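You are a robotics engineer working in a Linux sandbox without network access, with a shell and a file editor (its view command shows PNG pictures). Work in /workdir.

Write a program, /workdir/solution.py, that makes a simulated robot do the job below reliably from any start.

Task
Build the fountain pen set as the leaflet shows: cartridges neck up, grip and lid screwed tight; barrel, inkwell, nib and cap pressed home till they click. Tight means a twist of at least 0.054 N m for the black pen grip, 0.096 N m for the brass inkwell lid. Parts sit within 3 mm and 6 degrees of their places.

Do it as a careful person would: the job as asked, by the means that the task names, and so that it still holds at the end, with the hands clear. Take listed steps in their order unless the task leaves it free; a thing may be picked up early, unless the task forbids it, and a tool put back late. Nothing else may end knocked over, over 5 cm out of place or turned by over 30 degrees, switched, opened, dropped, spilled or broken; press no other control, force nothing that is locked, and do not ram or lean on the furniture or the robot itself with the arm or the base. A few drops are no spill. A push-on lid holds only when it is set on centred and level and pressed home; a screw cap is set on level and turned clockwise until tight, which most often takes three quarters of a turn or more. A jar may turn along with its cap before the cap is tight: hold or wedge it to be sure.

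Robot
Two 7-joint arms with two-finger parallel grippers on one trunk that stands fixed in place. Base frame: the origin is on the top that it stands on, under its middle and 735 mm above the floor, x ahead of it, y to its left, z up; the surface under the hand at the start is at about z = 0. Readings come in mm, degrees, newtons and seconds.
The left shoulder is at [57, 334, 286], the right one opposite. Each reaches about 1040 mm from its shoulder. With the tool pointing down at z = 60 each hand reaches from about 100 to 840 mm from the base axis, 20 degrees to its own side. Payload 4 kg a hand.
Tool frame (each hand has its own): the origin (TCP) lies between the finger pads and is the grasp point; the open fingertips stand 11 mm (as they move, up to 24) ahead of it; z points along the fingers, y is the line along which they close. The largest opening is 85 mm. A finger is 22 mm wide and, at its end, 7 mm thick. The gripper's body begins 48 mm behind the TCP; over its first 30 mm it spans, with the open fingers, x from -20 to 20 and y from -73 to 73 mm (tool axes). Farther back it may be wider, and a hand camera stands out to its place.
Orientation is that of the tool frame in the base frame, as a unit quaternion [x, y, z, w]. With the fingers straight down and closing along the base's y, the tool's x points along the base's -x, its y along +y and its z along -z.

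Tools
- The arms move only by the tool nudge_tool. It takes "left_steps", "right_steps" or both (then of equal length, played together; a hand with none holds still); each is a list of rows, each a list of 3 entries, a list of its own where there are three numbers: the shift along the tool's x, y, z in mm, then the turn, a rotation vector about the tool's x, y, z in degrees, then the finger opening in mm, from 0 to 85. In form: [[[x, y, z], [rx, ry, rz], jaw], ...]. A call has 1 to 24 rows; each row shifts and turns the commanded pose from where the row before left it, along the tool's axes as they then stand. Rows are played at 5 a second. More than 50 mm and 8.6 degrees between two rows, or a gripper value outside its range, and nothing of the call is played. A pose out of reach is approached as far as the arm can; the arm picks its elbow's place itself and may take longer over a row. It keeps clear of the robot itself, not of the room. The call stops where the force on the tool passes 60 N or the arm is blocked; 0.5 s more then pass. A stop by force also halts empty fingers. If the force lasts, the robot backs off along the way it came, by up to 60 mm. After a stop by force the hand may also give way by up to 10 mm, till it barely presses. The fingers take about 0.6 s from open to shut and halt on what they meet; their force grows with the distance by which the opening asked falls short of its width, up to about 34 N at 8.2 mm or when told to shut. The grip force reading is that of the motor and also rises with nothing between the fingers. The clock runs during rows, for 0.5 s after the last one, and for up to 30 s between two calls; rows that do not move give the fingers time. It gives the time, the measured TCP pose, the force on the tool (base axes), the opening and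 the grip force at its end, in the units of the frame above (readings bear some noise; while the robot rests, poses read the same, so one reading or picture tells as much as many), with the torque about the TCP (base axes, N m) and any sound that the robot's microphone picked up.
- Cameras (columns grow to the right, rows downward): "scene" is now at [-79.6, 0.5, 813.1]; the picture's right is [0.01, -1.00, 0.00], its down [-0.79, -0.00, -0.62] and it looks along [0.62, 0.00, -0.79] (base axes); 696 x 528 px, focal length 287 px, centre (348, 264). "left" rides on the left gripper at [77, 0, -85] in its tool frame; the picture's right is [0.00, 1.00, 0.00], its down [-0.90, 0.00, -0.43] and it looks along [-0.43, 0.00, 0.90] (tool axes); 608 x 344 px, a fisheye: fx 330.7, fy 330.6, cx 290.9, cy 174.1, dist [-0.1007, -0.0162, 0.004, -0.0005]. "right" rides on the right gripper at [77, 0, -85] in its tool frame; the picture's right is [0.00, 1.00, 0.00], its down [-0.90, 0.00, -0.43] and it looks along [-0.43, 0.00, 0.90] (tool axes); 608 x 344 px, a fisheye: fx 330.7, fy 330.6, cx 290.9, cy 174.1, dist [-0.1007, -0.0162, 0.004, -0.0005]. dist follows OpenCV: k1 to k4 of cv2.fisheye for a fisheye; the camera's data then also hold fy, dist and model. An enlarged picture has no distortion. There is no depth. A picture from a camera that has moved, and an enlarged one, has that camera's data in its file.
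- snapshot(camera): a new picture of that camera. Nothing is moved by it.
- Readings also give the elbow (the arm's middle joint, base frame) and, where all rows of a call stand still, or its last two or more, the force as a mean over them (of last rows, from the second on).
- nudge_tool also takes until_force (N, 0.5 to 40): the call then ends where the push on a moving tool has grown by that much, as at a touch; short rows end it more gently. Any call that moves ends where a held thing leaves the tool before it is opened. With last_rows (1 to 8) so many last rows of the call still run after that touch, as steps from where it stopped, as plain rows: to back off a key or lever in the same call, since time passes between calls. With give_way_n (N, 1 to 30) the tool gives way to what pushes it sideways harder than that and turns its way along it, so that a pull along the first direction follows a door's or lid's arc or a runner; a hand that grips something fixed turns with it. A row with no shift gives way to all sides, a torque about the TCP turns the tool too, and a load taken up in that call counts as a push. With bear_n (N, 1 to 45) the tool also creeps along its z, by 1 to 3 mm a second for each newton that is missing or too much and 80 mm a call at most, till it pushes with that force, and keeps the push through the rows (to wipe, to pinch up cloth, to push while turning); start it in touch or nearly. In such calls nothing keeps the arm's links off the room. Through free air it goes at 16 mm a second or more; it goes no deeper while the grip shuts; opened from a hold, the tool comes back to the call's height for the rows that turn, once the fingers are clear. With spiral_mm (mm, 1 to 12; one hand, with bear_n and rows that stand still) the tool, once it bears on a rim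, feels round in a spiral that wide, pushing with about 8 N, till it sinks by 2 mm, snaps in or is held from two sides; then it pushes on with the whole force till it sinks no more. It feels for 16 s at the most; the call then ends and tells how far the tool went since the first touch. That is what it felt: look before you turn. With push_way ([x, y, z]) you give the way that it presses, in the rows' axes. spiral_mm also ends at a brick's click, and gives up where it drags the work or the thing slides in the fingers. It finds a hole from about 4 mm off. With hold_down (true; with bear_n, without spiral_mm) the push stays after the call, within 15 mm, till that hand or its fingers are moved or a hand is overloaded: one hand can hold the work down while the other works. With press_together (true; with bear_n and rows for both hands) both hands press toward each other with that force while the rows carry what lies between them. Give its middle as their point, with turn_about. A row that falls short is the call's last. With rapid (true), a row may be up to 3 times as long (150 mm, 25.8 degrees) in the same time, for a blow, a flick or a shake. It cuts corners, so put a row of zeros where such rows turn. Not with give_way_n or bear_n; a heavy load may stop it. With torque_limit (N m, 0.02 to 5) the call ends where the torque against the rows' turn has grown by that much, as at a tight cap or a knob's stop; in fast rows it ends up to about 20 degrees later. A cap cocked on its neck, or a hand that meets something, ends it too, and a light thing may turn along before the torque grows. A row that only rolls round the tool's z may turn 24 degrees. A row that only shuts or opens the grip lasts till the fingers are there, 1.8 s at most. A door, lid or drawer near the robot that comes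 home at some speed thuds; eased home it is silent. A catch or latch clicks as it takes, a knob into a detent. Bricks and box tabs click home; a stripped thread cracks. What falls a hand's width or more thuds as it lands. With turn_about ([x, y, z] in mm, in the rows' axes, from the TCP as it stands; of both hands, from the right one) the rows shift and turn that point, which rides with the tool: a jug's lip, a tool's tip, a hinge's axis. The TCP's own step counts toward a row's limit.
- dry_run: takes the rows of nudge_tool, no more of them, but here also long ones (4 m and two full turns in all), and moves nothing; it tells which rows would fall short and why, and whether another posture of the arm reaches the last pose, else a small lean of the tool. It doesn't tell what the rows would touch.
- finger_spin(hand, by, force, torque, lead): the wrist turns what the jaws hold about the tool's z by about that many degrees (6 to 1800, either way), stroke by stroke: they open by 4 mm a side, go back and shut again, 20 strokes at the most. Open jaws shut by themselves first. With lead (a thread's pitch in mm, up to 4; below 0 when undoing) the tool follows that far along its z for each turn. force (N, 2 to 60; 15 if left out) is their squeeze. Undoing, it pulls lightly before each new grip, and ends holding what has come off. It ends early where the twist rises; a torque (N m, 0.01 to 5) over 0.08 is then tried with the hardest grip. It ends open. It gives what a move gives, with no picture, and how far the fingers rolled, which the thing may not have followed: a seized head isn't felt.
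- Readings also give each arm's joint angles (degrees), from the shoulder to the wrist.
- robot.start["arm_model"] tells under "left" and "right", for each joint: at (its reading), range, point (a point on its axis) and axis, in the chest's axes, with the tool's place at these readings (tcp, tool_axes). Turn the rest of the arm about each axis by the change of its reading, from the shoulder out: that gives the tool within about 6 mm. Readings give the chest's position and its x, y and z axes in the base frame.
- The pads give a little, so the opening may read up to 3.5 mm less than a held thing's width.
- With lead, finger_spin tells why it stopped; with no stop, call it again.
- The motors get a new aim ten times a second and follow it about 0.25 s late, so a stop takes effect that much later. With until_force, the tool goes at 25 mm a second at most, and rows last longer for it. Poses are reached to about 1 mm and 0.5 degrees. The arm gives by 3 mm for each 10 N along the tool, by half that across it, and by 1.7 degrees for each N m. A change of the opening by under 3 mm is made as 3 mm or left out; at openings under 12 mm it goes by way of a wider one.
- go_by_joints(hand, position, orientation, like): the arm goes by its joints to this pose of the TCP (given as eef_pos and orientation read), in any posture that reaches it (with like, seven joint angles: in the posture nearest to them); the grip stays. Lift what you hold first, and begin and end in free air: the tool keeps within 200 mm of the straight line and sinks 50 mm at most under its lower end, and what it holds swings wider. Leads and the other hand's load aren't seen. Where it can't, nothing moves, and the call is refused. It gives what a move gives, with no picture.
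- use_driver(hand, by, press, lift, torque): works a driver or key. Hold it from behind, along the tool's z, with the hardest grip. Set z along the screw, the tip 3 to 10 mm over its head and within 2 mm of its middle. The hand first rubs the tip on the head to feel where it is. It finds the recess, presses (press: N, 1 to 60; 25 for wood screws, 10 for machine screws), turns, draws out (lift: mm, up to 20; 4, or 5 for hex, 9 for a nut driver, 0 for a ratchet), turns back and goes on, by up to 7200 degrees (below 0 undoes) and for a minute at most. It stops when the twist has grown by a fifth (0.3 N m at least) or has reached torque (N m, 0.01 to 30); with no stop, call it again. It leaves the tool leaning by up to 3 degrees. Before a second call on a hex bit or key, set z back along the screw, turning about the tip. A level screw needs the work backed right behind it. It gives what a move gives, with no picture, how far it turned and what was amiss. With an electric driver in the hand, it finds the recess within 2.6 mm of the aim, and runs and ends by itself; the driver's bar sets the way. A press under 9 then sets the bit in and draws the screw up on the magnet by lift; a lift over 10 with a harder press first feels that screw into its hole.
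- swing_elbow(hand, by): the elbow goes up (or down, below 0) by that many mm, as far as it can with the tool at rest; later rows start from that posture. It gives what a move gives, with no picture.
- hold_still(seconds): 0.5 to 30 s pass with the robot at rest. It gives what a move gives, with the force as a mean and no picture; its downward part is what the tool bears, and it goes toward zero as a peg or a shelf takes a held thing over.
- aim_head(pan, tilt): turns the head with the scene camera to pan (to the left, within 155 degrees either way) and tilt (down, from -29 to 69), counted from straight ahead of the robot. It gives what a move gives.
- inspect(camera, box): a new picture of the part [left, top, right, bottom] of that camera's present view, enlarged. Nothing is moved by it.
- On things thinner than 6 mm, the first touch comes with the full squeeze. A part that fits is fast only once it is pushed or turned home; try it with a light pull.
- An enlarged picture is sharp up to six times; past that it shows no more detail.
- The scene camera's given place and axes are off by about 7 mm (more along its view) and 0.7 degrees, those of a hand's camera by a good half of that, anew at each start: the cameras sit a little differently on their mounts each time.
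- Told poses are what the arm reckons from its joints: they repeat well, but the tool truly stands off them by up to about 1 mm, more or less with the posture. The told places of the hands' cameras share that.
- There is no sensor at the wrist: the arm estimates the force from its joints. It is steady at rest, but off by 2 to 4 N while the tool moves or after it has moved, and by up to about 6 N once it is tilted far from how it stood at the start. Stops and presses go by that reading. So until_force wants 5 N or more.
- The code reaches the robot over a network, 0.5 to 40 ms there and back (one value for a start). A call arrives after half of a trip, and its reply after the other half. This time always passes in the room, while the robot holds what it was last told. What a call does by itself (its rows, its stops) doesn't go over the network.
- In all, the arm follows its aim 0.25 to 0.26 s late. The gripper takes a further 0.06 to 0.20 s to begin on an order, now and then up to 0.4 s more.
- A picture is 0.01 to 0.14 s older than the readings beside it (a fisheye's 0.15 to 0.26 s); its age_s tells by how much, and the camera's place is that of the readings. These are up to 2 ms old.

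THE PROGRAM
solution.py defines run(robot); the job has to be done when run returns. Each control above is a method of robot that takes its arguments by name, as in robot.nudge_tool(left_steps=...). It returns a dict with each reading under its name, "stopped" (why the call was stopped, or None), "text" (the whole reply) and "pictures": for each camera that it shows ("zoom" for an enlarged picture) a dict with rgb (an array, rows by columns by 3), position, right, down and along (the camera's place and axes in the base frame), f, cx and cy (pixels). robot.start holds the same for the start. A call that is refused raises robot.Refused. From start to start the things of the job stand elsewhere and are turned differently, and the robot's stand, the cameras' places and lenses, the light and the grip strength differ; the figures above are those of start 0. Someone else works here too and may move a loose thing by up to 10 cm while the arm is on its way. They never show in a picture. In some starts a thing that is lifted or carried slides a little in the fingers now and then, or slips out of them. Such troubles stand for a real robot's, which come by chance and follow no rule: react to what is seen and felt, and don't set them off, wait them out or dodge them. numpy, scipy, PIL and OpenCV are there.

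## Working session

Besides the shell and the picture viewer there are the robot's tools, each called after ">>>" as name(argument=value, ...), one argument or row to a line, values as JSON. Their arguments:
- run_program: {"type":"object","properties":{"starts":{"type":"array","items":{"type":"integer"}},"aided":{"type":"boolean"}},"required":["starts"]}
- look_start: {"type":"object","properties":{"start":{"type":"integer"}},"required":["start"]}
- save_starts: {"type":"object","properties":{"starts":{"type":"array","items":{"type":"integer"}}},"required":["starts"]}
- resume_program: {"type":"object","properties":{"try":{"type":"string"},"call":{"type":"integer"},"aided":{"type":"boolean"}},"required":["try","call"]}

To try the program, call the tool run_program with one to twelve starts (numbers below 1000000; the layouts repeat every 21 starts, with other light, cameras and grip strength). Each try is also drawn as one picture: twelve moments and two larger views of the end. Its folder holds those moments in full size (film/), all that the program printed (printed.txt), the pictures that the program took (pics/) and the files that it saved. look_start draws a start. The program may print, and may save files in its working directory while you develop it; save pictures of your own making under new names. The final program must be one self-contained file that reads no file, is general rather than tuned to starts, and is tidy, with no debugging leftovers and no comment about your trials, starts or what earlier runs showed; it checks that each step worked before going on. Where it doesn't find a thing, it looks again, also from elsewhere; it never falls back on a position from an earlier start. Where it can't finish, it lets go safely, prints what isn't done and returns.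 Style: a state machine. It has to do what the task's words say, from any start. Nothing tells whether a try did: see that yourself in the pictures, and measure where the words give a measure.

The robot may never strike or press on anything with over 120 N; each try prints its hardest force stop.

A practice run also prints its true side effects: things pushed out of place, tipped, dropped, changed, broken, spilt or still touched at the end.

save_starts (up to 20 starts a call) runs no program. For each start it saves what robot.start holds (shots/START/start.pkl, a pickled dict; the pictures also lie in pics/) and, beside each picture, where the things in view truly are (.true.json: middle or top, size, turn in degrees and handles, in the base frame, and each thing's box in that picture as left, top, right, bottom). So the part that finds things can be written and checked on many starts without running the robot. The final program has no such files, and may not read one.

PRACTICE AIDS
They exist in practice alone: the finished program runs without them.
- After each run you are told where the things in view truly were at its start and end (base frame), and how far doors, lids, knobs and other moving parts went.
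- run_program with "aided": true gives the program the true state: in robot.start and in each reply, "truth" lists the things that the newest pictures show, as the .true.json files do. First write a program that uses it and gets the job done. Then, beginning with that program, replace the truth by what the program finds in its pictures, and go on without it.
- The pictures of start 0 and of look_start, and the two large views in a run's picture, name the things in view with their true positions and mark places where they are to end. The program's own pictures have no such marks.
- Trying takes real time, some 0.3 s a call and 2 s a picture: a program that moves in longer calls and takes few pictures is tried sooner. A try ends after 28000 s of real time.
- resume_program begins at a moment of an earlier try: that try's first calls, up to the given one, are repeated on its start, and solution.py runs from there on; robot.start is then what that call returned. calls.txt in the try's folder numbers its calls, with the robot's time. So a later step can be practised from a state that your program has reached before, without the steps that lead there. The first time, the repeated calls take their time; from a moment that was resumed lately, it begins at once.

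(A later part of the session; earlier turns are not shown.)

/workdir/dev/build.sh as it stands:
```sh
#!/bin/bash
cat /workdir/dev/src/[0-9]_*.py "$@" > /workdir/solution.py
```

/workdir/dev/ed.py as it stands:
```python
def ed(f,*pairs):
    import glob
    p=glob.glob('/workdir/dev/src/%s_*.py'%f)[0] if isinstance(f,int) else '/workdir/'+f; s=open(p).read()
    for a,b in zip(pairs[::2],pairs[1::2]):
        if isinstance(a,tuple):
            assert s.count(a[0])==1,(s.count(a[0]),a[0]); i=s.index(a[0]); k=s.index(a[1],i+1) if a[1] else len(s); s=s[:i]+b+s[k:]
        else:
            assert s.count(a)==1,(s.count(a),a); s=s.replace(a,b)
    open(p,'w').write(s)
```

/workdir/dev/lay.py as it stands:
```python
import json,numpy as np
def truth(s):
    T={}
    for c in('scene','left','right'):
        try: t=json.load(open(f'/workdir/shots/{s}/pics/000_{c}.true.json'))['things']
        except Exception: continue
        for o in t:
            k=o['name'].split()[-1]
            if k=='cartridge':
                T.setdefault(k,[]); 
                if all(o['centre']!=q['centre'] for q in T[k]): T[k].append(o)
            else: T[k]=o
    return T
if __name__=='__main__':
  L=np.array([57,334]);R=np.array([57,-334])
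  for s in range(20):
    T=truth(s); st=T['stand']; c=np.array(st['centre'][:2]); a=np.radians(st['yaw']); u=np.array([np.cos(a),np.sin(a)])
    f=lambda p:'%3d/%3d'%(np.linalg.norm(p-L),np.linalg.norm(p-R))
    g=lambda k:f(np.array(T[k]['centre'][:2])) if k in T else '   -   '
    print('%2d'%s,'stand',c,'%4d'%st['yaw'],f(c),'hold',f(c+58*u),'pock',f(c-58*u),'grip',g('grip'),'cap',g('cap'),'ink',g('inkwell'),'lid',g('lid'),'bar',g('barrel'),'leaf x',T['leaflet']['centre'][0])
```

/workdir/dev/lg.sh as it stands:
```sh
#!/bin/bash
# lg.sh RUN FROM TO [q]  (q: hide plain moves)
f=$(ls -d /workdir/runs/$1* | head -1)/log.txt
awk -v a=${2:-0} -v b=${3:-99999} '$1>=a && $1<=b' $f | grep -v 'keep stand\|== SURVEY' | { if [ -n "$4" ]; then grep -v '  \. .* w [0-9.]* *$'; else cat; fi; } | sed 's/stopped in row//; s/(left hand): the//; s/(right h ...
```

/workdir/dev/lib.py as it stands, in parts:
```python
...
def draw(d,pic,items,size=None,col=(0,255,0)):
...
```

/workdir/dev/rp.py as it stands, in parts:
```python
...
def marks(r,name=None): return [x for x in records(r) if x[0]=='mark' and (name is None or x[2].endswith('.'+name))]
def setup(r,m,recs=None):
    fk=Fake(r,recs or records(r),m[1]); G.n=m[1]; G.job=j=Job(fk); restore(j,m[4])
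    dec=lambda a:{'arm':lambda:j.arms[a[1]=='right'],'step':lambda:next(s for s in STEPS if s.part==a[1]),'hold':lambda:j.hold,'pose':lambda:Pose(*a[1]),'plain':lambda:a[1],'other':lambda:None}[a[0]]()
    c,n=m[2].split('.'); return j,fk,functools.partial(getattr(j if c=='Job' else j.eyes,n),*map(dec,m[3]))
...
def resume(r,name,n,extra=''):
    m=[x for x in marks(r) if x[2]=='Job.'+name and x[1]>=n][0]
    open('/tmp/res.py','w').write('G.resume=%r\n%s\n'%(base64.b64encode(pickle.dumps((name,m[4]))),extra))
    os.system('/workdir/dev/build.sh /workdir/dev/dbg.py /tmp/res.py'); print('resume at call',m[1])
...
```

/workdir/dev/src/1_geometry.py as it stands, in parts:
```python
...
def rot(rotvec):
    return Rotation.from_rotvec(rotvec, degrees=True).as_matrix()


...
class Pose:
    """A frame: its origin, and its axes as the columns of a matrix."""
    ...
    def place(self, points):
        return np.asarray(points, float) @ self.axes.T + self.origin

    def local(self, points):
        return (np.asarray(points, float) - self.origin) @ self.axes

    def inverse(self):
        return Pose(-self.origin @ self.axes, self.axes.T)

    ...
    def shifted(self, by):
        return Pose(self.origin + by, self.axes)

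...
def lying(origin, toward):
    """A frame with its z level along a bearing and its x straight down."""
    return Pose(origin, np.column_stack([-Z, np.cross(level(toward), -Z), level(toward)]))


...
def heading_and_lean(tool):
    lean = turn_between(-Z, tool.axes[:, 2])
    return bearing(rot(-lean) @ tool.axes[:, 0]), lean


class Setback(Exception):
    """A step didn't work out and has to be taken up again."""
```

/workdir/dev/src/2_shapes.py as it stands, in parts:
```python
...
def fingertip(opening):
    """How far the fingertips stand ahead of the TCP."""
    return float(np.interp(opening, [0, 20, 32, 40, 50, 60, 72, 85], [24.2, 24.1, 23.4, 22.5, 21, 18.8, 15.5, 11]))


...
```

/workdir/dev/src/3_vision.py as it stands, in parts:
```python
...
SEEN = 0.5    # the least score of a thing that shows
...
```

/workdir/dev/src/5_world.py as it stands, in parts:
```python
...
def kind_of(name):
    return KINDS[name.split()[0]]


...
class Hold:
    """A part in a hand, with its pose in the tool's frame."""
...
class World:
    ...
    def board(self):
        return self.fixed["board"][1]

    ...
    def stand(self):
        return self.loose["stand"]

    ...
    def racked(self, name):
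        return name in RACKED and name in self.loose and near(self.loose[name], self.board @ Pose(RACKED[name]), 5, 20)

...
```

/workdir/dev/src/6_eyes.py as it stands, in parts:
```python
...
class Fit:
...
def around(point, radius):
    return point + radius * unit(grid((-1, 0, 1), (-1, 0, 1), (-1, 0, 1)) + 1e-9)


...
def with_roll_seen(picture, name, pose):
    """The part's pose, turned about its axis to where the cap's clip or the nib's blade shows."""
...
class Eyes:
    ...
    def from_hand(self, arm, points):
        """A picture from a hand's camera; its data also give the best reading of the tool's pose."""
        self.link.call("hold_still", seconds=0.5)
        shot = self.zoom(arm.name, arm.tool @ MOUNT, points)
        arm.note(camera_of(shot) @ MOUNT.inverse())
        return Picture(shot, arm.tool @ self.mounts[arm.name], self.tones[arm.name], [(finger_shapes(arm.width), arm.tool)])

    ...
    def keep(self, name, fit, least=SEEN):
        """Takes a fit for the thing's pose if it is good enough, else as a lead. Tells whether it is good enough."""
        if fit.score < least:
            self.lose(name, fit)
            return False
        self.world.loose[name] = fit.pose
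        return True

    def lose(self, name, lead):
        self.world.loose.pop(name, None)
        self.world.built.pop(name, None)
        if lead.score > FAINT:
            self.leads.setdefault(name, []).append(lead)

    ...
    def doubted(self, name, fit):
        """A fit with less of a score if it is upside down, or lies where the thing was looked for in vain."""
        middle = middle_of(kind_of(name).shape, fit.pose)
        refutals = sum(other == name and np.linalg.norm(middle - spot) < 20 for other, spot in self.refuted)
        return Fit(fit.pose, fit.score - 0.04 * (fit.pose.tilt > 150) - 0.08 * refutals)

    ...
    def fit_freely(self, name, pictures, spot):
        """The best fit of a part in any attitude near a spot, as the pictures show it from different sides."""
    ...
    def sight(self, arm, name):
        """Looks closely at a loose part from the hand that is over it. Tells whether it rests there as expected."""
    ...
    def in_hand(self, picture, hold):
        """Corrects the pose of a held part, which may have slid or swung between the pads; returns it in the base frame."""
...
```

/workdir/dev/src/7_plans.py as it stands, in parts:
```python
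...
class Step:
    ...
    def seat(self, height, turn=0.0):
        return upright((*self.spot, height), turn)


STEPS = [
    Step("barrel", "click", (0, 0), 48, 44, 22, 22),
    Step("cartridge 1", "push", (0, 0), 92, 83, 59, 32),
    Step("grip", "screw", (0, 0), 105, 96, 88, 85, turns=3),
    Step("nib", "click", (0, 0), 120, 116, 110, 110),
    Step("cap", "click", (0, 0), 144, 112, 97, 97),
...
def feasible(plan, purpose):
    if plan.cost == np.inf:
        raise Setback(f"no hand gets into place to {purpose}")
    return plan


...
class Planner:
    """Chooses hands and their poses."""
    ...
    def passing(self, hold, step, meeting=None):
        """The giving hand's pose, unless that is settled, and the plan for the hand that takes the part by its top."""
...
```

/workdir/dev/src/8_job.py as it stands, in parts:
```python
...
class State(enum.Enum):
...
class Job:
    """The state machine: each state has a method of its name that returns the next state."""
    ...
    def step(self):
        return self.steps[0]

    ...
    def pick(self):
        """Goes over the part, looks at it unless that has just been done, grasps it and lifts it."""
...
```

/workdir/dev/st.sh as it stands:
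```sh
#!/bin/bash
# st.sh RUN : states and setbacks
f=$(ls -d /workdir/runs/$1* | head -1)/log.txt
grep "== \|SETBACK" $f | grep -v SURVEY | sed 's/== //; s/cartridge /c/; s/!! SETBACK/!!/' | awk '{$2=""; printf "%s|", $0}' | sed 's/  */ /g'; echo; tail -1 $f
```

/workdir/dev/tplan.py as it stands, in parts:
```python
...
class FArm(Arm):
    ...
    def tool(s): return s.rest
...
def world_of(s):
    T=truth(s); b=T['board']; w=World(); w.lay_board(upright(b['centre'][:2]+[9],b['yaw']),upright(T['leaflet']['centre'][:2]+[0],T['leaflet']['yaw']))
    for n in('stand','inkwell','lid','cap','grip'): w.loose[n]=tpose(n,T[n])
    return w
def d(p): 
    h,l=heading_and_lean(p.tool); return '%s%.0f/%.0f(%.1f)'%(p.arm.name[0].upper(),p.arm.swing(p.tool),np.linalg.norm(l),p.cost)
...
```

```bash
cd /workdir/dev && PYTHONPATH=. python /tmp/e.py && cat > flip_t.py <<'EOF'
from tplan import *
# can an upside-down / lying part be brought to its seat?
name=sys.argv[1]
for s in range(0,20,3):
    w=world_of(s); A=[FArm(None,'left'),FArm(None,'right')]; P=Planner(w,A)
    for st in STEPS:
        if st.part==name: break
        w.loose.pop(st.part); w.built[st.part]=st.seat(st.home)
    sh=kind_of(name).shape; base=w.board.place((0,-30,0)) if name not in w.loose or w.racked(name) else w.loose[name].origin*(1,1,0)+9*Z
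    out=[]
    for att in ('flip','lie'):
        ax=rot(180*X) if att=='flip' else lying((0,0,0),40*s).axes
        p=Pose(base,ax); w.loose[name]=p.shifted((9-p.place(sh.corners)[:,2].min())*Z); o=att
        try:
            p=P.pick(st); part=w.loose.pop(st.part); h=Hold(p.arm,st.part,p.tool.inverse()@part); o=att+' '+d(p)+' slant %.0f tips at %.1f'%(h.slant,h.part.local(fingertip(p.width)*Z)[2])+' ASIDE'*p.aside
            off,q=P.passing(h,st); feasible(q,"pass"); o+='>z%.0f '%off.origin[2]+d(q)+' lean %.0f cross %.2f'%(np.linalg.norm(heading_and_lean(off)[1]),abs(q.tool.axes[:,1]@off.axes[:,1]))
        except Setback as e: o+=' **%s**'%e
        out.append(o)
    print(s,' | '.join(out),flush=True)
EOF
for n in lid inkwell cap grip; do python flip_t.py $n; done
```

```text
0 flip R-0/0(5.0) slant 180 tips at 5.0>z130 L-11/90(4.5) lean 90 cross 0.00 | lie R-0/0(4.8) slant 90 tips at -6.0>z130 L10/46(4.3) lean 45 cross 0.00
3 flip L57/0(3.6) slant 180 tips at 5.0>z130 R4/90(3.0) lean 90 cross 0.00 | lie R60/0(4.0) slant 90 tips at -6.0>z130 L15/45(3.1) lean 45 cross 0.00
6 flip R-23/0(3.5) slant 180 tips at 5.0>z130 L-4/90(3.0) lean 90 cross 0.00 | lie L-65/0(3.7) slant 90 tips at -6.0>z130 R-15/45(2.8) lean 45 cross 0.00
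9 flip L-21/0(5.0) slant 180 tips at 5.0>z200 R4/90(3.6) lean 90 cross 0.00 | lie L-21/0(12.0) slant 90 tips at 6.5 ASIDE>z270 R-76/96(5.7) lean 45 cross 0.00
12 flip L0/8(4.4) slant 172 tips at 4.9>z130 R4/86(3.0) lean 86 cross 0.00 | lie L16/8(4.9) slant 82 tips at -7.1>z130 R-19/41(3.3) lean 41 cross 0.00
15 flip R-10/0(3.6) slant 180 tips at 5.0>z165 L-4/90(3.0) lean 90 cross 0.00 | lie R49/0(4.2) slant 90 tips at -6.0>z130 L15/45(3.0) lean 45 cross 0.00
18 flip R-30/0(3.4) slant 180 tips at 5.0>z130 L-4/90(2.8) lean 90 cross 0.00 | lie R-31/0(3.2) slant 90 tips at -6.0>z130 L15/45(2.6) lean 45 cross 0.00
0 flip L65/0(4.6) slant 180 tips at 11.0>z130 R12/90(3.9) lean 90 cross 0.00 | lie L65/0(4.4) slant 90 tips at 0.0>z130 R-10/46(3.7) lean 45 cross 0.00
3 flip R-28/0(4.8) slant 180 tips at 11.0>z130 L-12/90(3.9) lean 90 cross 0.00 | lie R92/0(5.1) slant 90 tips at 0.0>z130 L10/46(3.7) lean 45 cross 0.00
6 flip R-49/0(4.5) slant 180 tips at 11.0>z130 L-12/90(3.9) lean 90 cross 0.00 | lie R11/0(5.0) slant 90 tips at 0.0>z130 L10/46(4.2) lean 45 cross 0.00
9 flip L56/0(5.2) slant 180 tips at 11.0>z200 R12/90(4.6) lean 90 cross 0.00 | lie L56/0(4.3) slant 90 tips at 0.0>z130 R-10/46(3.7) lean 45 cross 0.00
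12 flip L64/0(5.0) slant 180 tips at 11.0>z130 R12/90(4.4) lean 90 cross 0.00 | lie L4/0(5.5) slant 90 tips at 0.0>z130 R-10/46(4.7) lean 45 cross 0.00
15 flip R-32/0(4.6) slant 180 tips at 11.0>z130 L-12/90(4.1) lean 90 cross 0.00 | lie L-71/0(4.7) slant 90 tips at 0.0>z130 R-10/46(3.7) lean 45 cross 0.00
18 flip R49/0(4.8) slant 180 tips at 11.0>z130 L-12/90(3.9) lean 90 cross 0.00 | lie R-45/8(5.0) slant 98 tips at 1.1>z130 L7/49(3.7) lean 49 cross 0.00
0 flip R-70/0(7.0) slant 180 tips at 12.0>z130 L53/90(5.1) lean 90 cross 0.87 | lie R-70/0(8.8) slant 90 tips at 1.0>z130 L74/45(5.1) lean 45 cross 0.87
3 flip L-5/0(5.7) slant 180 tips at 12.0>z165 R-53/90(5.2) lean 90 cross 0.87 | lie L-65/0(6.2) slant 90 tips at 1.0>z130 R-74/45(5.3) lean 45 cross 0.87
6 flip L4/0(5.3) slant 180 tips at 12.0>z130 R-53/90(4.8) lean 90 cross 0.87 | lie L64/0(6.2) slant 90 tips at 1.0>z130 R-74/45(5.2) lean 45 cross 0.87
9 flip L5/0(7.5) slant 180 tips at 12.0>z200 R-53/90(7.0) lean 90 cross 0.87 | lie L5/0(6.8) slant 90 tips at 1.0>z130 R-74/45(6.2) lean 45 cross 0.87
12 flip R-65/0(6.3) slant 180 tips at 12.0>z165 L53/90(5.7) lean 90 cross 0.87 | lie R58/10(16.7) slant 90 tips at 1.0>z130 L63/45(4.8) lean 45 cross 0.77
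15 flip R-36/15(9.3) slant 165 tips at 11.7>z165 L114/83(6.5) lean 82 cross 0.87 | lie R-2/8(8.9) slant 82 tips at 0.2>z130 L107/41(6.7) lean 41 cross 1.00
18 flip L2/0(6.4) slant 180 tips at 12.0>z165 R-83/90(5.9) lean 90 cross 1.00 | lie L2/0(6.2) slant 90 tips at 1.0>z130 R-74/45(5.6) lean 45 cross 0.87
0 flip R-32/0(3.3) slant 180 tips at 14.0>z130 L-6/90(2.8) lean 90 cross 0.00 | lie R-35/8(3.9) slant 98 tips at 3.6>z130 L11/49(2.6) lean 49 cross 0.00
3 flip L43/0(3.5) slant 180 tips at 14.0>z130 R6/90(3.0) lean 90 cross 0.00 | lie R69/0(4.0) slant 90 tips at 3.0>z130 L14/45(3.0) lean 45 cross 0.00
6 flip R-68/0(3.5) slant 180 tips at 14.0>z130 L-6/90(2.8) lean 90 cross 0.00 | lie R-8/0(4.0) slant 90 tips at 3.0>z130 L14/45(3.1) lean 45 cross 0.00
9 flip R-47/0(3.6) slant 180 tips at 14.0>z165 L-6/90(3.1) lean 90 cross 0.00 | lie R45/0(13.6) slant 90 tips at 17.5 ASIDE **no hand gets into place to pass**
12 flip L10/0(3.7) slant 180 tips at 14.0>z130 R6/90(2.9) lean 90 cross 0.00 | lie R91/8(5.0) slant 82 tips at 2.4>z130 L17/41(2.7) lean 41 cross 0.00
15 flip R-40/0(3.3) slant 180 tips at 14.0>z130 L-6/90(2.7) lean 90 cross 0.00 | lie L-78/0(3.7) slant 90 tips at 3.0>z130 R-14/45(2.6) lean 45 cross 0.00
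18 flip R-54/0(3.4) slant 180 tips at 14.0>z130 L-6/90(2.9) lean 90 cross 0.00 | lie L29/0(10.7) slant 90 tips at 22.9 ASIDE>z130 R-17/45(2.7) lean 45 cross 0.00
```

```bash
cd /workdir/dev && cat > /tmp/e.py <<'EOF'
from ed import ed
ed(5, '''    def top_at(self, spot):
''', '''    def build_in(self, step):
        """Counts the step's loose part as built in if it sits in its place on the stand."""
        part = self.stand.inverse() @ self.loose[step.part]
        if np.linalg.norm(part.origin[:2] - step.spot) < 5 and part.tilt < 9 and part.origin[2] < step.entered + 1:
            del self.loose[step.part]
            self.built[step.part] = step.seat(part.origin[2])

    def top_at(self, spot):
''')
ed(6, ('''        """Tells whether a part is near a spot, be it''', '''    def sight('''), '''        """Tells whether a part is near a spot, however it may rest there."""
        fit = self.doubted(name, self.fit_freely(name, pictures, spot))
        if fit.score < SEEN:
            self.refuted.append((name, spot))
            return False
        return self.keep(name, Fit(with_roll_seen(pictures[0], name, fit.pose), fit.score))

''')
ed(8, '''        self.setbacks = 0

''', '''        self.setbacks = self.balks = 0

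''', '''        if not self.fastened:
            return State.SCREW if''', '''        if not self.fastened and self.balks >= MAX_BALKS:
            self.eyes.lose(self.step.part, Fit(self.world.stand @ self.world.built[self.step.part], SEEN))
            return State.EXAMINE
        if not self.fastened:
            return State.SCREW if''', '''                self.examined = True
''', '''                self.examined = True
                if self.balks < MAX_BALKS:
                    self.world.build_in(self.step)
''', '''            self.hold, self.world.loose[name] = None, part
''', '''            self.hold, self.world.loose[name], self.balks = None, part, 0
            self.world.build_in(self.step)
''', '''        self.fastened, self.turned = False, 0.0
''', '''        self.fastened, self.turned, self.balks = False, 0.0, 0
''', '''            raise Setback(f"the {step.part} doesn't go home")''', '''            self.balk("doesn't go home")''',
'''            raise Setback(f"the {step.part} doesn't get tight")''', '''            self.balk("doesn't get tight")''',
'''            self.fastened = False
            raise Setback(f"the {step.part} stands {proud:.1f} mm proud")''', '''            self.balk(f"stands {proud:.1f} mm proud")''',
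'''        self.fastened, self.setbacks, self.clicks_due = False, 0, self.link.clicks + (self.step.fastening == "click")
''', '''        self.fastened, self.setbacks, self.balks = False, 0, 0
        self.clicks_due = self.link.clicks + (self.step.fastening == "click")
''', '''    # Actions

''', '''    # Actions

    def balk(self, how):
        self.fastened, self.balks = False, self.balks + 1
        raise Setback(f"the {self.step.part} {how}")

''', '''TOUCH = 7.0 ''', '''MAX_BALKS = 2       # a part that fails so often to get fast is taken off again
TOUCH = 7.0 ''')
EOF
PYTHONPATH=. python /tmp/e.py && ./st.sh 041_start12 | tail -c 900
```

```text
the lid slipped out of the fingers|359 RECOVER lid|365 PICK lid|372 !! the lid slipped out of the fingers|372 RECOVER lid|377 PICK lid|385 INSERT lid|408 SCREW lid|557 CHECK lid|560 !! the lid stands 4.7 mm proud|560 RECOVER lid|567 SCREW lid|705 CHECK lid|708 !! the lid stands 8.6 mm proud|708 RECOVER lid|715 SCREW lid|786 CHECK lid|789 !! the lid stands 10.5 mm proud|789 RECOVER lid|797 SCREW lid|832 CHECK lid|835 !! the lid stands 8.2 mm proud|835 RECOVER lid|842 SCREW lid|852 CHECK lid|855 !! the lid stands 12.5 mm proud|855 RECOVER lid|862 SCREW lid|1013 CHECK lid|1016 !! the lid stands 9.3 mm proud|1016 RECOVER lid|1024 SCREW lid|1042 CHECK lid|1045 !! the lid stands 8.3 mm proud|1045 RECOVER lid|1052 SCREW lid|1075 CHECK lid|1078 !! the lid stands 6.4 mm proud|1078 RECOVER lid|1086 SCREW lid|1205 CHECK lid|1208 !! the lid stands 8.0 mm proud|1208 FINISH lid|
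1212  2608 END cpu 90
```

```bash
cd /workdir/dev && python -c "
from rp import *
resume('041_start12','pick',377,'G.stop=lambda s,n: s.steps[0].part==\"cartridge 2\"')"
```

```text
resume at call 377
```

>>> resume_program(
  try="041_start12",
  call=377,
  aided=true,
)

```text
start 12: the program ran to its end; ended at 916 s after 107 calls; force stops 0; side effects: none; picture: runs/042_start12/film.png
truly, at the start (base frame, mm): green marble stand middle [243.0, 209.0, 33.0], turned -96.0 degrees; ink cartridge middle [227.0, -197.0, 46.0], turned -90.0 degrees; ink cartridge middle [226.0, -242.0, 46.0], turned -90.0 degrees; ink cartridge middle [226.0, -287.0, 46.0], turned -90.0 degrees; six-sided pen barrel middle [368.0, 29.0, 44.0], turned -90.0 degrees; black pen grip middle [436.0, -195.0, 16.0], turned -37.0 degrees; gold pen nib middle [369.0, 139.0, 30.0], turned -90.0 degrees; peach pen cap middle [333.0, 202.0, 17.0], turned 109.0 degrees; blue inkwell middle [303.0, -172.0, 29.0], turned -65.0 degrees; brass inkwell lid middle [237.0, -350.0, 16.0], turned 117.0 degrees; pen set leaflet middle [566.0, -47.0, 133.0], turned -90.0 degrees; cream craft board middle [298.0, -41.0, 12.0], turned -90.0 degrees
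truly, at the end (base frame, mm): green marble stand middle [230.0, 130.0, 33.0], turned -118.0 degrees; ink cartridge middle [229.0, 129.0, 78.0], turned -104.0 degrees; ink cartridge middle [226.0, -242.0, 46.0], turned -90.0 degrees; ink cartridge middle [226.0, -287.0, 46.0], turned -90.0 degrees; six-sided pen barrel middle [230.0, 129.0, 66.0], turned -57.0 degrees; black pen grip middle [229.0, 128.0, 112.0], turned 141.0 degrees; gold pen nib middle [228.0, 128.0, 136.0], turned -117.0 degrees; peach pen cap middle [227.0, 127.0, 133.0], turned -115.0 degrees; blue inkwell middle [288.0, -28.0, 29.0], turned -3.0 degrees; brass inkwell lid middle [288.0, -28.0, 52.0], turned -7.0 degrees; orange t-shirt middle [195.0, 535.0, 28.0], its own corners (two of the hem, then the upper outer ends) [[138.0, 537.0, 1.0], [203.0, 551.0, 2.0], [267.0, 445.0, 1.0], [151.0, 623.0, 1.0]], the middle of its top edge [290.0, 543.0, 8.0], 22% lying open
HAND_OVER: the lid slipped out of the fingers
INSERT: the lid doesn't go in
SURVEY: the right hand didn't get to its goal: it fell short
SURVEY: the right hand didn't get to its goal: it fell short
SURVEY: the right hand didn't get to its goal: it fell short
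SURVEY: the right hand didn't get to its goal: it fell short
SURVEY: the right hand didn't get to its goal: it fell short
SURVEY: the right hand didn't get to its goal: it fell short
SURVEY: the right hand didn't get to its goal: it fell short
FINISH: the right hand didn't get to its goal: it fell short
Not done: lid, cartridge 2, cartridge 3
```

```bash
cd /workdir/dev && ./lg.sh 042 377 470 | head -130
```

```text
 377 0 == PICK lid
 377 0 plan pick right at [ 281.8 -227.8 37.4] swing -22 lean 8 cost 1.9 open 48
 378 683 r 16 [ 285. -229.8 76.9] F [ 1.4 -2.6 0.4] w 48.4 
 379 683 r 1 [ 281.7 -227.4 76.5] F [ 3.8 -2.7 -1.9] w 48.4 
 381 684 keep lid 0.78 [ 277. -227.4 22.1] err [ 0. -0.4 -0.4] tilt 180/180 yaw -90.0/-29.0
 381 684 plan pick left at [ 277. -227.4 40.5] swing 69 lean 0 cost 3.7 open 48
 382 690 r 16 [ 251.2 -739.5 301.7] F [ 2.2 -0.9 -2.3] w 48.4 
 383 697 l 24 [272.5 -87.7 211.6] F [0.7 0.1 1.2] w 48.4 
 384 699 l 8 [ 277.4 -226.8 82.7] F [0.3 0.5 1.6] w 48.4 
 386 700 keep lid 0.79 [ 277.8 -225.8 22.1] err [ 0.8 1.2 -0.4] tilt 180/180 yaw -90.0/-29.0
 386 700 plan pick left at [ 277.8 -225.8 40.5] swing 69 lean 0 cost 3.3 open 48
 387 704 l 9 {'uf': 12.0} [ 277.5 -226.1 39.7] F [ 0.5 -0.5 0. ] w 48.4 
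 388 706 l 3 [ 277.5 -226.6 39.8] F [2. 0. 0.3] w 31.6 
 389 707 l 2 [ 277.1 -226.5 49.5] F [ 0.3 -0.9 -1.2] w 31.6 
 390 709 l 7 [ 277.9 -226.6 80.9] F [ 0. -0.3 -0.1] w 31.6 
 390 709 == HAND_OVER lid
 390 709 plan pass [350. 0. 130.] right at [350. -45.3 130. ] swing 4 lean 90 cost 3.0 open 48
 391 711 l 24 [ 284. -207.3 133.5] F [-0.4 0.1 1.3] w 0.0 5 held thing left the tool; the comman ['heard: thud']
 391 711 !! SETBACK the lid slipped out of the fingers
 391 711 == RECOVER lid
 392 712 l 3 [ 284.2 -207.4 133.3] F [-0.3 -0.3 1. ] w 0.0 
 393 714 l 3 {'uf': 25} [ 283.6 -201. 178.4] F [-0.6 0.5 0.7] w 0.0 
 394 720 l 24 [255.4 571.7 280.1] F [-0.1 -0.5 1. ] w 0.0 
 395 722 l 5 [249. 740.3 299.1] F [0.6 1.3 0. ] w 0.0 
 396 728 . go_by l 0 [249.9 740.2 300.1] F [ 0.9 -0.2 1. ] w 0.0 
 398 728 keep lid 0.78 [ 278.4 -223.8 9.1] err [ 1.4 -0.8 -0.4] tilt 0/180 yaw 0.0/-29.0
 398 728 == PICK lid
 398 728 plan pick right at [ 281.7 -223.8 37.4] swing -22 lean 8 cost 1.9 open 48
 399 733 r 17 [ 282.5 -222.8 76.8] F [ 1.7 -2. 0.7] w 48.4 
 401 734 keep lid 0.79 [ 276.7 -223.6 22.1] err [-0.3 -0.6 -0.4] tilt 180/180 yaw -90.0/-29.0
 401 734 plan pick left at [ 276.7 -223.6 40.5] swing 69 lean 0 cost 3.7 open 48
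 402 741 r 17 [ 253.9 -738. 301.2] F [ 1.8 -1.8 -1.2] w 48.4 
 403 742 r 1 [ 249.1 -739.7 299.4] F [ 1.7 -0.6 -1.1] w 48.4 
 404 748 l 24 [269.7 -84.7 207.4] F [ 0.7 -0.2 -0.2] w 48.7 
 405 750 l 8 [ 272.7 -222.6 76.8] F [0.4 0.2 0.5] w 48.7 
 406 751 l 1 [ 276.5 -223.1 80.8] F [0.2 0.8 0.3] w 48.7 
 408 752 keep lid 0.79 [ 277.8 -222.1 22.1] err [ 0.8 0.9 -0.4] tilt 180/180 yaw -90.0/-29.0
 408 752 plan pick left at [ 277.8 -222.1 40.5] swing 68 lean 0 cost 3.3 open 48
 409 756 l 9 {'uf': 12.0} [ 277.6 -222.1 40.2] F [ 0.7 -0.2 0.8] w 48.7 
 410 758 l 3 [ 277.6 -222.1 40.4] F [ 0.8 -0.5 0.8] w 31.6 
 411 760 l 2 [ 277.6 -223.2 49.2] F [ 1.1 -0.4 0.1] w 31.6 
 412 762 l 7 [ 277. -222.1 81.2] F [ 0.3 -0.8 -0.7] w 31.6 
 412 762 == HAND_OVER lid
 412 762 plan pass [350. 0. 130.] right at [350. -45.3 130. ] swing 4 lean 90 cost 3.0 open 48
 413 767 l 24 [347.4 -8.6 134. ] F [-1.1 0. 2.2] w 31.6 
 414 768 l 2 [350.5 1.1 129.9] F [-0.5 0.4 1.5] w 31.6 
 416 769 in_hand lid 0.71 moved [ 0.4 -0.1 2.6] [0.1 1.7 0. ] err [0.1 0.1 0. ] tilt 92/93 yaw -89.9/6.0 
 416 769 plan pass [350.1 1.6 129.6] right at [350.1 -46.3 128.4] swing 4 lean 92 cost 3.0 open 48
 417 775 r 21 [350.5 -72.4 126.4] F [ 1.4 -3. -3.1] w 48.4 
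 419 776 offered lid 0.81 moved [-0.5 -1.1 1.5] [-1. -0.4 0. ] err [-0.8 -0.4 0.6] tilt 91/94 yaw -88.9/6.0
 419 776 plan pass [350.1 1.6 129.6] right at [349.5 -47.8 129.2] swing 5 lean 91 cost 2.7 open 48
 420 779 r 6 {'uf': 12.0} [350.3 -47.2 129.3] F [ 1.8 -4.3 -3.6] w 48.4 
 421 781 r 3 [349.2 -47.3 129.7] F [ 0.9 -4. -5. ] w 31.6 
 422 782 l 3 [350.3 0.8 129.4] F [-0.8 -0.1 1.4] w 47.7 
 423 783 l 4 [350.1 60.7 129.4] F [-0.4 -0.2 1.7] w 47.7 
 424 789 l 24 [255.6 710.9 293.7] F [-0.2 -1.3 0. ] w 47.7 
 425 789 l 1 [251.7 740.6 299.2] F [0.4 0.3 0.3] w 47.7 
 426 794 . go_by l 0 [249.8 739.6 299.7] F [ 0.3 0.2 -1. ] w 47.7 
 426 794 == INSERT lid
 427 800 r 24 [247.9 265.8 170.1] F [ 1.6 -3.5 -2.5] w 31.6 
 428 801 r 2 [248.1 265.9 105.6] F [ 2.3 -1.1 -0.4] w 31.6 
 430 802 in_hand lid 0.63 moved [ 0.9 -0. -2. ] [-0.1 4.3 -0. ] err [0.2 1.3 4.1] tilt 4/0 yaw -21.0/9.0 
 430 802 host off stand [0.1 0.1 0. ] [-0.3 -0.2 -0.2]
 431 804 r 1 [249.9 267.6 103.7] F [ 0.6 -3.8 -2.3] w 31.6 
 433 805 in_hand lid 0.60 moved [0. 0. 0.] [-0.1 0.3 -0. ] err [0.6 2. 4.6] tilt 0/4 yaw -21.0/9.0 
 433 805 host off stand [ 0.2 -0. -0. ] [-0.2 -0.7 0.2]
 434 807 r 3 [249.8 267. 92.2] F [ 3.8 -0.8 0. ] w 31.6 
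 435 808 r 6 {'uf': 7.0} [249.7 266.6 92. ] F [ 3. -2.1 -2.2] w 31.6 4 TOUCH 
 436 825 r 3 {'bear_n': 10, 'spiral_mm': 3} [251.8 269.4 86.9] F [2.6 1.4 5.1] w 31.6 ['heard: pop']
 436 825 feel_in False foot 53.0
 437 826 r 2 [250.9 267.9 90.6] F [ 4.6 0.2 -2.3] w 31.6 
 438 827 r 2 [250.9 269.9 97.4] F [ 2.8 -3.2 -2.8] w 31.6 
 439 828 r 2 [252.4 268.9 105.3] F [ 2.2 -1.2 -2.1] w 31.6 
 441 829 in_hand lid 0.61 moved [ 0.8 0. -1.6] [-0.1 5.4 -0. ] err [-0.1 2.2 3.9] tilt 5/2 yaw -20.5/9.0 
 441 829 host off stand [ 3.1 0.4 -0. ] [-0.5 0.3 -1.5]
 442 831 r 1 [250.8 266.2 101.4] F [ 1.1 0.5 -2.4] w 31.6 
 444 832 in_hand lid 0.61 moved [-0.3 0. 0.1] [-0.2 0.1 0. ] err [0.4 2. 3.9] tilt 0/3 yaw -21.4/8.0 
 444 832 host off stand [ 2.1 -1.3 0. ] [-1. 0.4 -0.6]
 445 834 r 3 [250.3 266.7 94.6] F [ 2.5 -3.7 5.9] w 31.6 
 446 836 r 8 {'uf': 7.0} [250.7 266.5 94.3] F [ 1.9 -2.4 -1.4] w 31.6 4 TOUCH 
 447 853 r 3 {'bear_n': 10, 'spiral_mm': 3} [250.6 264.5 93.4] F [ 4.6 -6.3 7.3] w 31.6 
 447 853 feel_in False foot 61.2
 448 854 r 2 [250. 264.4 98.2] F [ 3.2 -2.1 -2.7] w 31.6 
 449 854 r 2 [250.4 264.6 104. ] F [ 2.7 -2.4 -3.1] w 31.6 
 450 855 r 1 [250.4 264.6 104.3] F [ 1.8 -1.3 -4. ] w 31.6 
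 452 856 in_hand lid 0.65 moved [-0.7 0. 0. ] [-0.1 0.1 0. ] err [0.1 1.7 3.8] tilt 0/0 yaw -20.8/9.0 
 452 856 host off stand [3.8 0.6 0. ] [-0.4 -0.3 -0.6]
 453 858 r 1 [251.4 265.4 101. ] F [ 0.8 -1.4 -2.2] w 31.6 
 455 859 in_hand lid 0.61 moved [-0.1 0. 0. ] [-0.1 -0. -0. ] err [0.1 1.5 2.9] tilt 0/0 yaw -20.8/9.0 
 455 859 host off stand [ 3.8 0.4 -0. ] [ 0.2 0.2 -0.8]
 456 861 r 3 [250.6 266.1 93.3] F [ 0.8 -2.3 5.2] w 31.6 
 457 862 r 7 {'uf': 7.0} [250.8 266.1 93.3] F [ 1.2 -2.3 -0.5] w 31.6 4 TOUCH 
 458 880 r 3 {'bear_n': 10, 'spiral_mm': 3} [247.6 266.6 91.6] F [ 2.5 -5.2 5.2] w 31.6 
 458 880 feel_in False foot 59.5
 459 880 r 2 [245.9 267.5 97.2] F [ 1.2 -1.9 -3.7] w 31.6 
 460 881 r 1 [247.2 266.8 101.5] F [ 2.3 -1.4 -3.9] w 31.6 
 461 882 r 1 [247. 265.8 104.8] F [ 1.9 -0.6 -3.3] w 31.6 
 461 882 !! SETBACK the lid doesn't go in
 461 882 == RECOVER lid
 462 888 r 24 [ 248. -461.1 271.5] F [ 1.5 -1.3 -3.6] w 31.6 
 463 890 r 8 [ 248.1 -661.9 291.5] F [ 2. -1.6 -2.6] w 31.6 
 464 891 r 3 [ 248.4 -663.5 291. ] F [ 0.9 0.1 -3.5] w 31.6 
 464 891 !! SETBACK the right hand didn't get to its goal: it fell short
 464 891 == RECOVER lid
 465 892 r 3 [ 248.5 -665.3 290.5] F [ 1.8 -0.1 -3.2] w 31.6 
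 466 893 r 3 [ 248.2 -667.1 291.1] F [ 2.1 -1.4 -2.4] w 31.6 
 466 893 !! SETBACK the right hand didn't get to its goal: it fell short
 466 893 == RECOVER lid
 467 894 r 3 [ 248.3 -669.2 290.3] F [ 2.1 -2.9 -1.6] w 31.6 
 468 894 r 3 [ 249.3 -670.8 290.2] F [ 3.4 -1.5 -3.9] w 31.6 
 468 894 !! SETBACK the right hand didn't get to its goal: it fell short
 468 894 == RECOVER lid
 469 895 r 2 [ 249.5 -672.9 290.8] F [ 0.9 -1. -4.9] w 31.6 
 470 896 r 2 [ 249.4 -675. 290.2] F [ 1.9 -2.3 -3.3] w 31.6 
 470 896 !! SETBACK the right hand didn't get to its goal: it fell short
 470 896 == RECOVER lid
```

View /workdir/runs/042_start12/film.png

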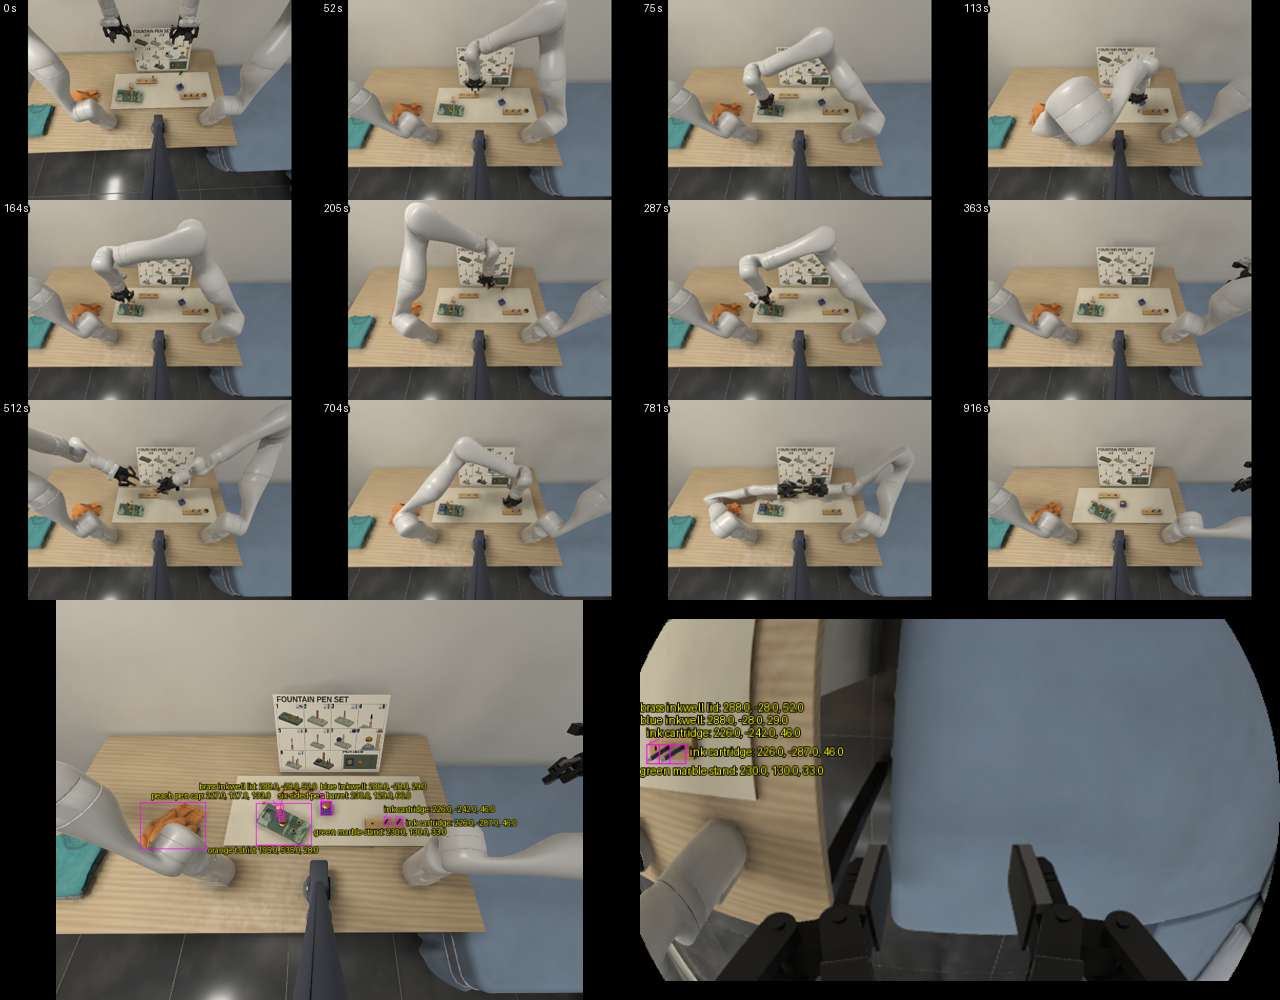

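```bash
cd /workdir/dev && grep -h "in_hand lid" ../runs/0{33,37,38,39,40,41}*/log.txt | cut -c1-130 | head -40; cat > ih_t.py <<'EOF'
from rp import *
# ih_t.py RUN CALL ... : draw in_hand fit at Job.aim marks
ims=[]
for a in sys.argv[1:]:
    r,n=a.split(':'); m=[x for x in marks(r,'aim') if x[1]>=int(n)][0]; j,fk,f=setup(r,m); h=j.hold; shape=kind_of(h.name).shape
    pic=j.eyes.from_hand(h.arm,around(h.arm.tool.origin,30)); was=h.arm.tool@h.part; now=j.eyes.in_hand(pic,h)
    ims.append(np.hstack([draw(fk.shots[-1],pic,[(shape,was)],420,(0,0,0)) if 0 else draw(fk.shots[-1],pic,[(shape,was)],420),draw(fk.shots[-1],pic,[(shape,now)],420)]))
cv2.imwrite('/tmp/a.png',np.vstack(ims)[...,::-1])
EOF
python ih_t.py 042:428 041_start14:490
```

```text
 278   502   in_hand lid 0.25 moved [-0.6 -0.  -0. ] [-0.1 -1.1 -0. ] err [1.3 0.1 0.4] tilt 1/0 yaw 5.9/63.0 
 331   557   in_hand lid 0.69 moved [ 0.1 -0.1 -0. ] [ 0.1  0.6 -0. ] err [0.2 0.5 0.3] tilt 1/1 yaw -4.3/45.0 
 283   478   in_hand lid 0.15 moved [-0.1 -0.1 -0. ] [ 0.   0.2 -0. ] err [-0.7  0.7  0.4] tilt 0/0 yaw 0.2/103.0 
 286   481   in_hand lid 0.30 moved [0.4 0.  0.1] [ 0.1  0.8 -0. ] err [-0.6  0.7  0.7] tilt 1/0 yaw 0.3/103.0 
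 289   484   in_hand lid 0.34 moved [ 0.1 -0.   0. ] [ 0.2 -0.3 -0. ] err [-0.3  0.1  0.3] tilt 1/1 yaw -0.2/102.0 
 274   475   in_hand lid 0.65 moved [-0.1 -0.2  0. ] [-0.1  0.   0. ] err [-1.4  0.1  0.8] tilt 0/0 yaw 68.5/151.0 
 277   478   in_hand lid 0.65 moved [ 0.1 -0.  -0. ] [-0.2  0.8  0. ] err [-1.7  0.6 -0. ] tilt 1/0 yaw 68.5/151.0 
 280   462   in_hand lid 0.63 moved [-0.2 -0.1 -0.1] [-0.1  0.   0. ] err [-0.5  1.2 -0.8] tilt 0/1 yaw 70.5/-93.0 
 317   593   in_hand lid 0.68 moved [ 0. -0. -0.] [-0.1  0.4  0. ] err [-0.4 -0.2  0. ] tilt 1/0 yaw -177.7/-13.0 
 284   516   in_hand lid 0.65 moved [-0.1 -0.1 -0.1] [0.1 0.1 0. ] err [-0.1 -0.3 -0.2] tilt 0/1 yaw -0.1/-28.0 
 298   518   in_hand lid 0.67 moved [-0.3 -0.2 -0.1] [ 0.1 -0.1 -0. ] err [ 0.1 -2.2 -0.1] tilt 0/0 yaw 61.6/18.0 
 284   516   in_hand lid 0.67 moved [-0.2 -0.1 -0.1] [ 0.1 -0.2 -0. ] err [ 0.2 -0.2 -0.7] tilt 0/1 yaw -0.0/-28.0 
 337   629   in_hand lid 0.69 moved [ 0.6  0.1 -2. ] [-0.2  2.2 -0. ] err [ 1.4 -0.6  2.4] tilt 2/0 yaw -0.4/-53.0 
 340   632   in_hand lid 0.63 moved [-0.   0.   0.1] [-0.4 -0.7  0. ] err [ 1.9 -0.4  2.5] tilt 1/2 yaw -0.4/-53.0 
 389   700   in_hand lid 0.75 moved [1.2 0.1 4.5] [0.  0.7 0. ] err [ 0.3 -1.3 -0.7] tilt 0/179 yaw 129.3/99.0 
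 392   703   in_hand lid 0.72 moved [0.  0.1 0. ] [-0.1 -0.2 -0. ] err [ 0.1 -1.5 -0.7] tilt 0/179 yaw 128.8/99.0 
 400   727   in_hand lid 0.67 moved [0.1 0.1 0. ] [-0.   0.5 -0. ] err [-0.6 -1.2 -1.2] tilt 1/180 yaw 127.6/98.0 
 403   730   in_hand lid 0.67 moved [0.  0.1 0. ] [-0.1  0.1 -0. ] err [-0.2 -1.6 -1.2] tilt 0/179 yaw 128.6/99.0 
 404   799   in_hand lid 0.66 moved [ 0.  -0.1 -0.1] [0.1 0.3 0. ] err [ 1.1 -0.1  0.5] tilt 0/0 yaw 63.7/115.0 
 497   949   in_hand lid 0.67 moved [-0.3  0.  -0.1] [-0.   0.2 -0. ] err [-2.1 -1.  -0.9] tilt 0/1 yaw 92.6/108.0 
 430   802   in_hand lid 0.63 moved [ 0.9 -0.  -2. ] [-0.1  4.3 -0. ] err [0.2 1.3 4.1] tilt 4/0 yaw -21.0/9.0 
 497   949   in_hand lid 0.67 moved [-0.3  0.  -0.1] [-0.   0.2 -0. ] err [-2.1 -1.  -0.9] tilt 0/1 yaw 92.6/108.0 
```

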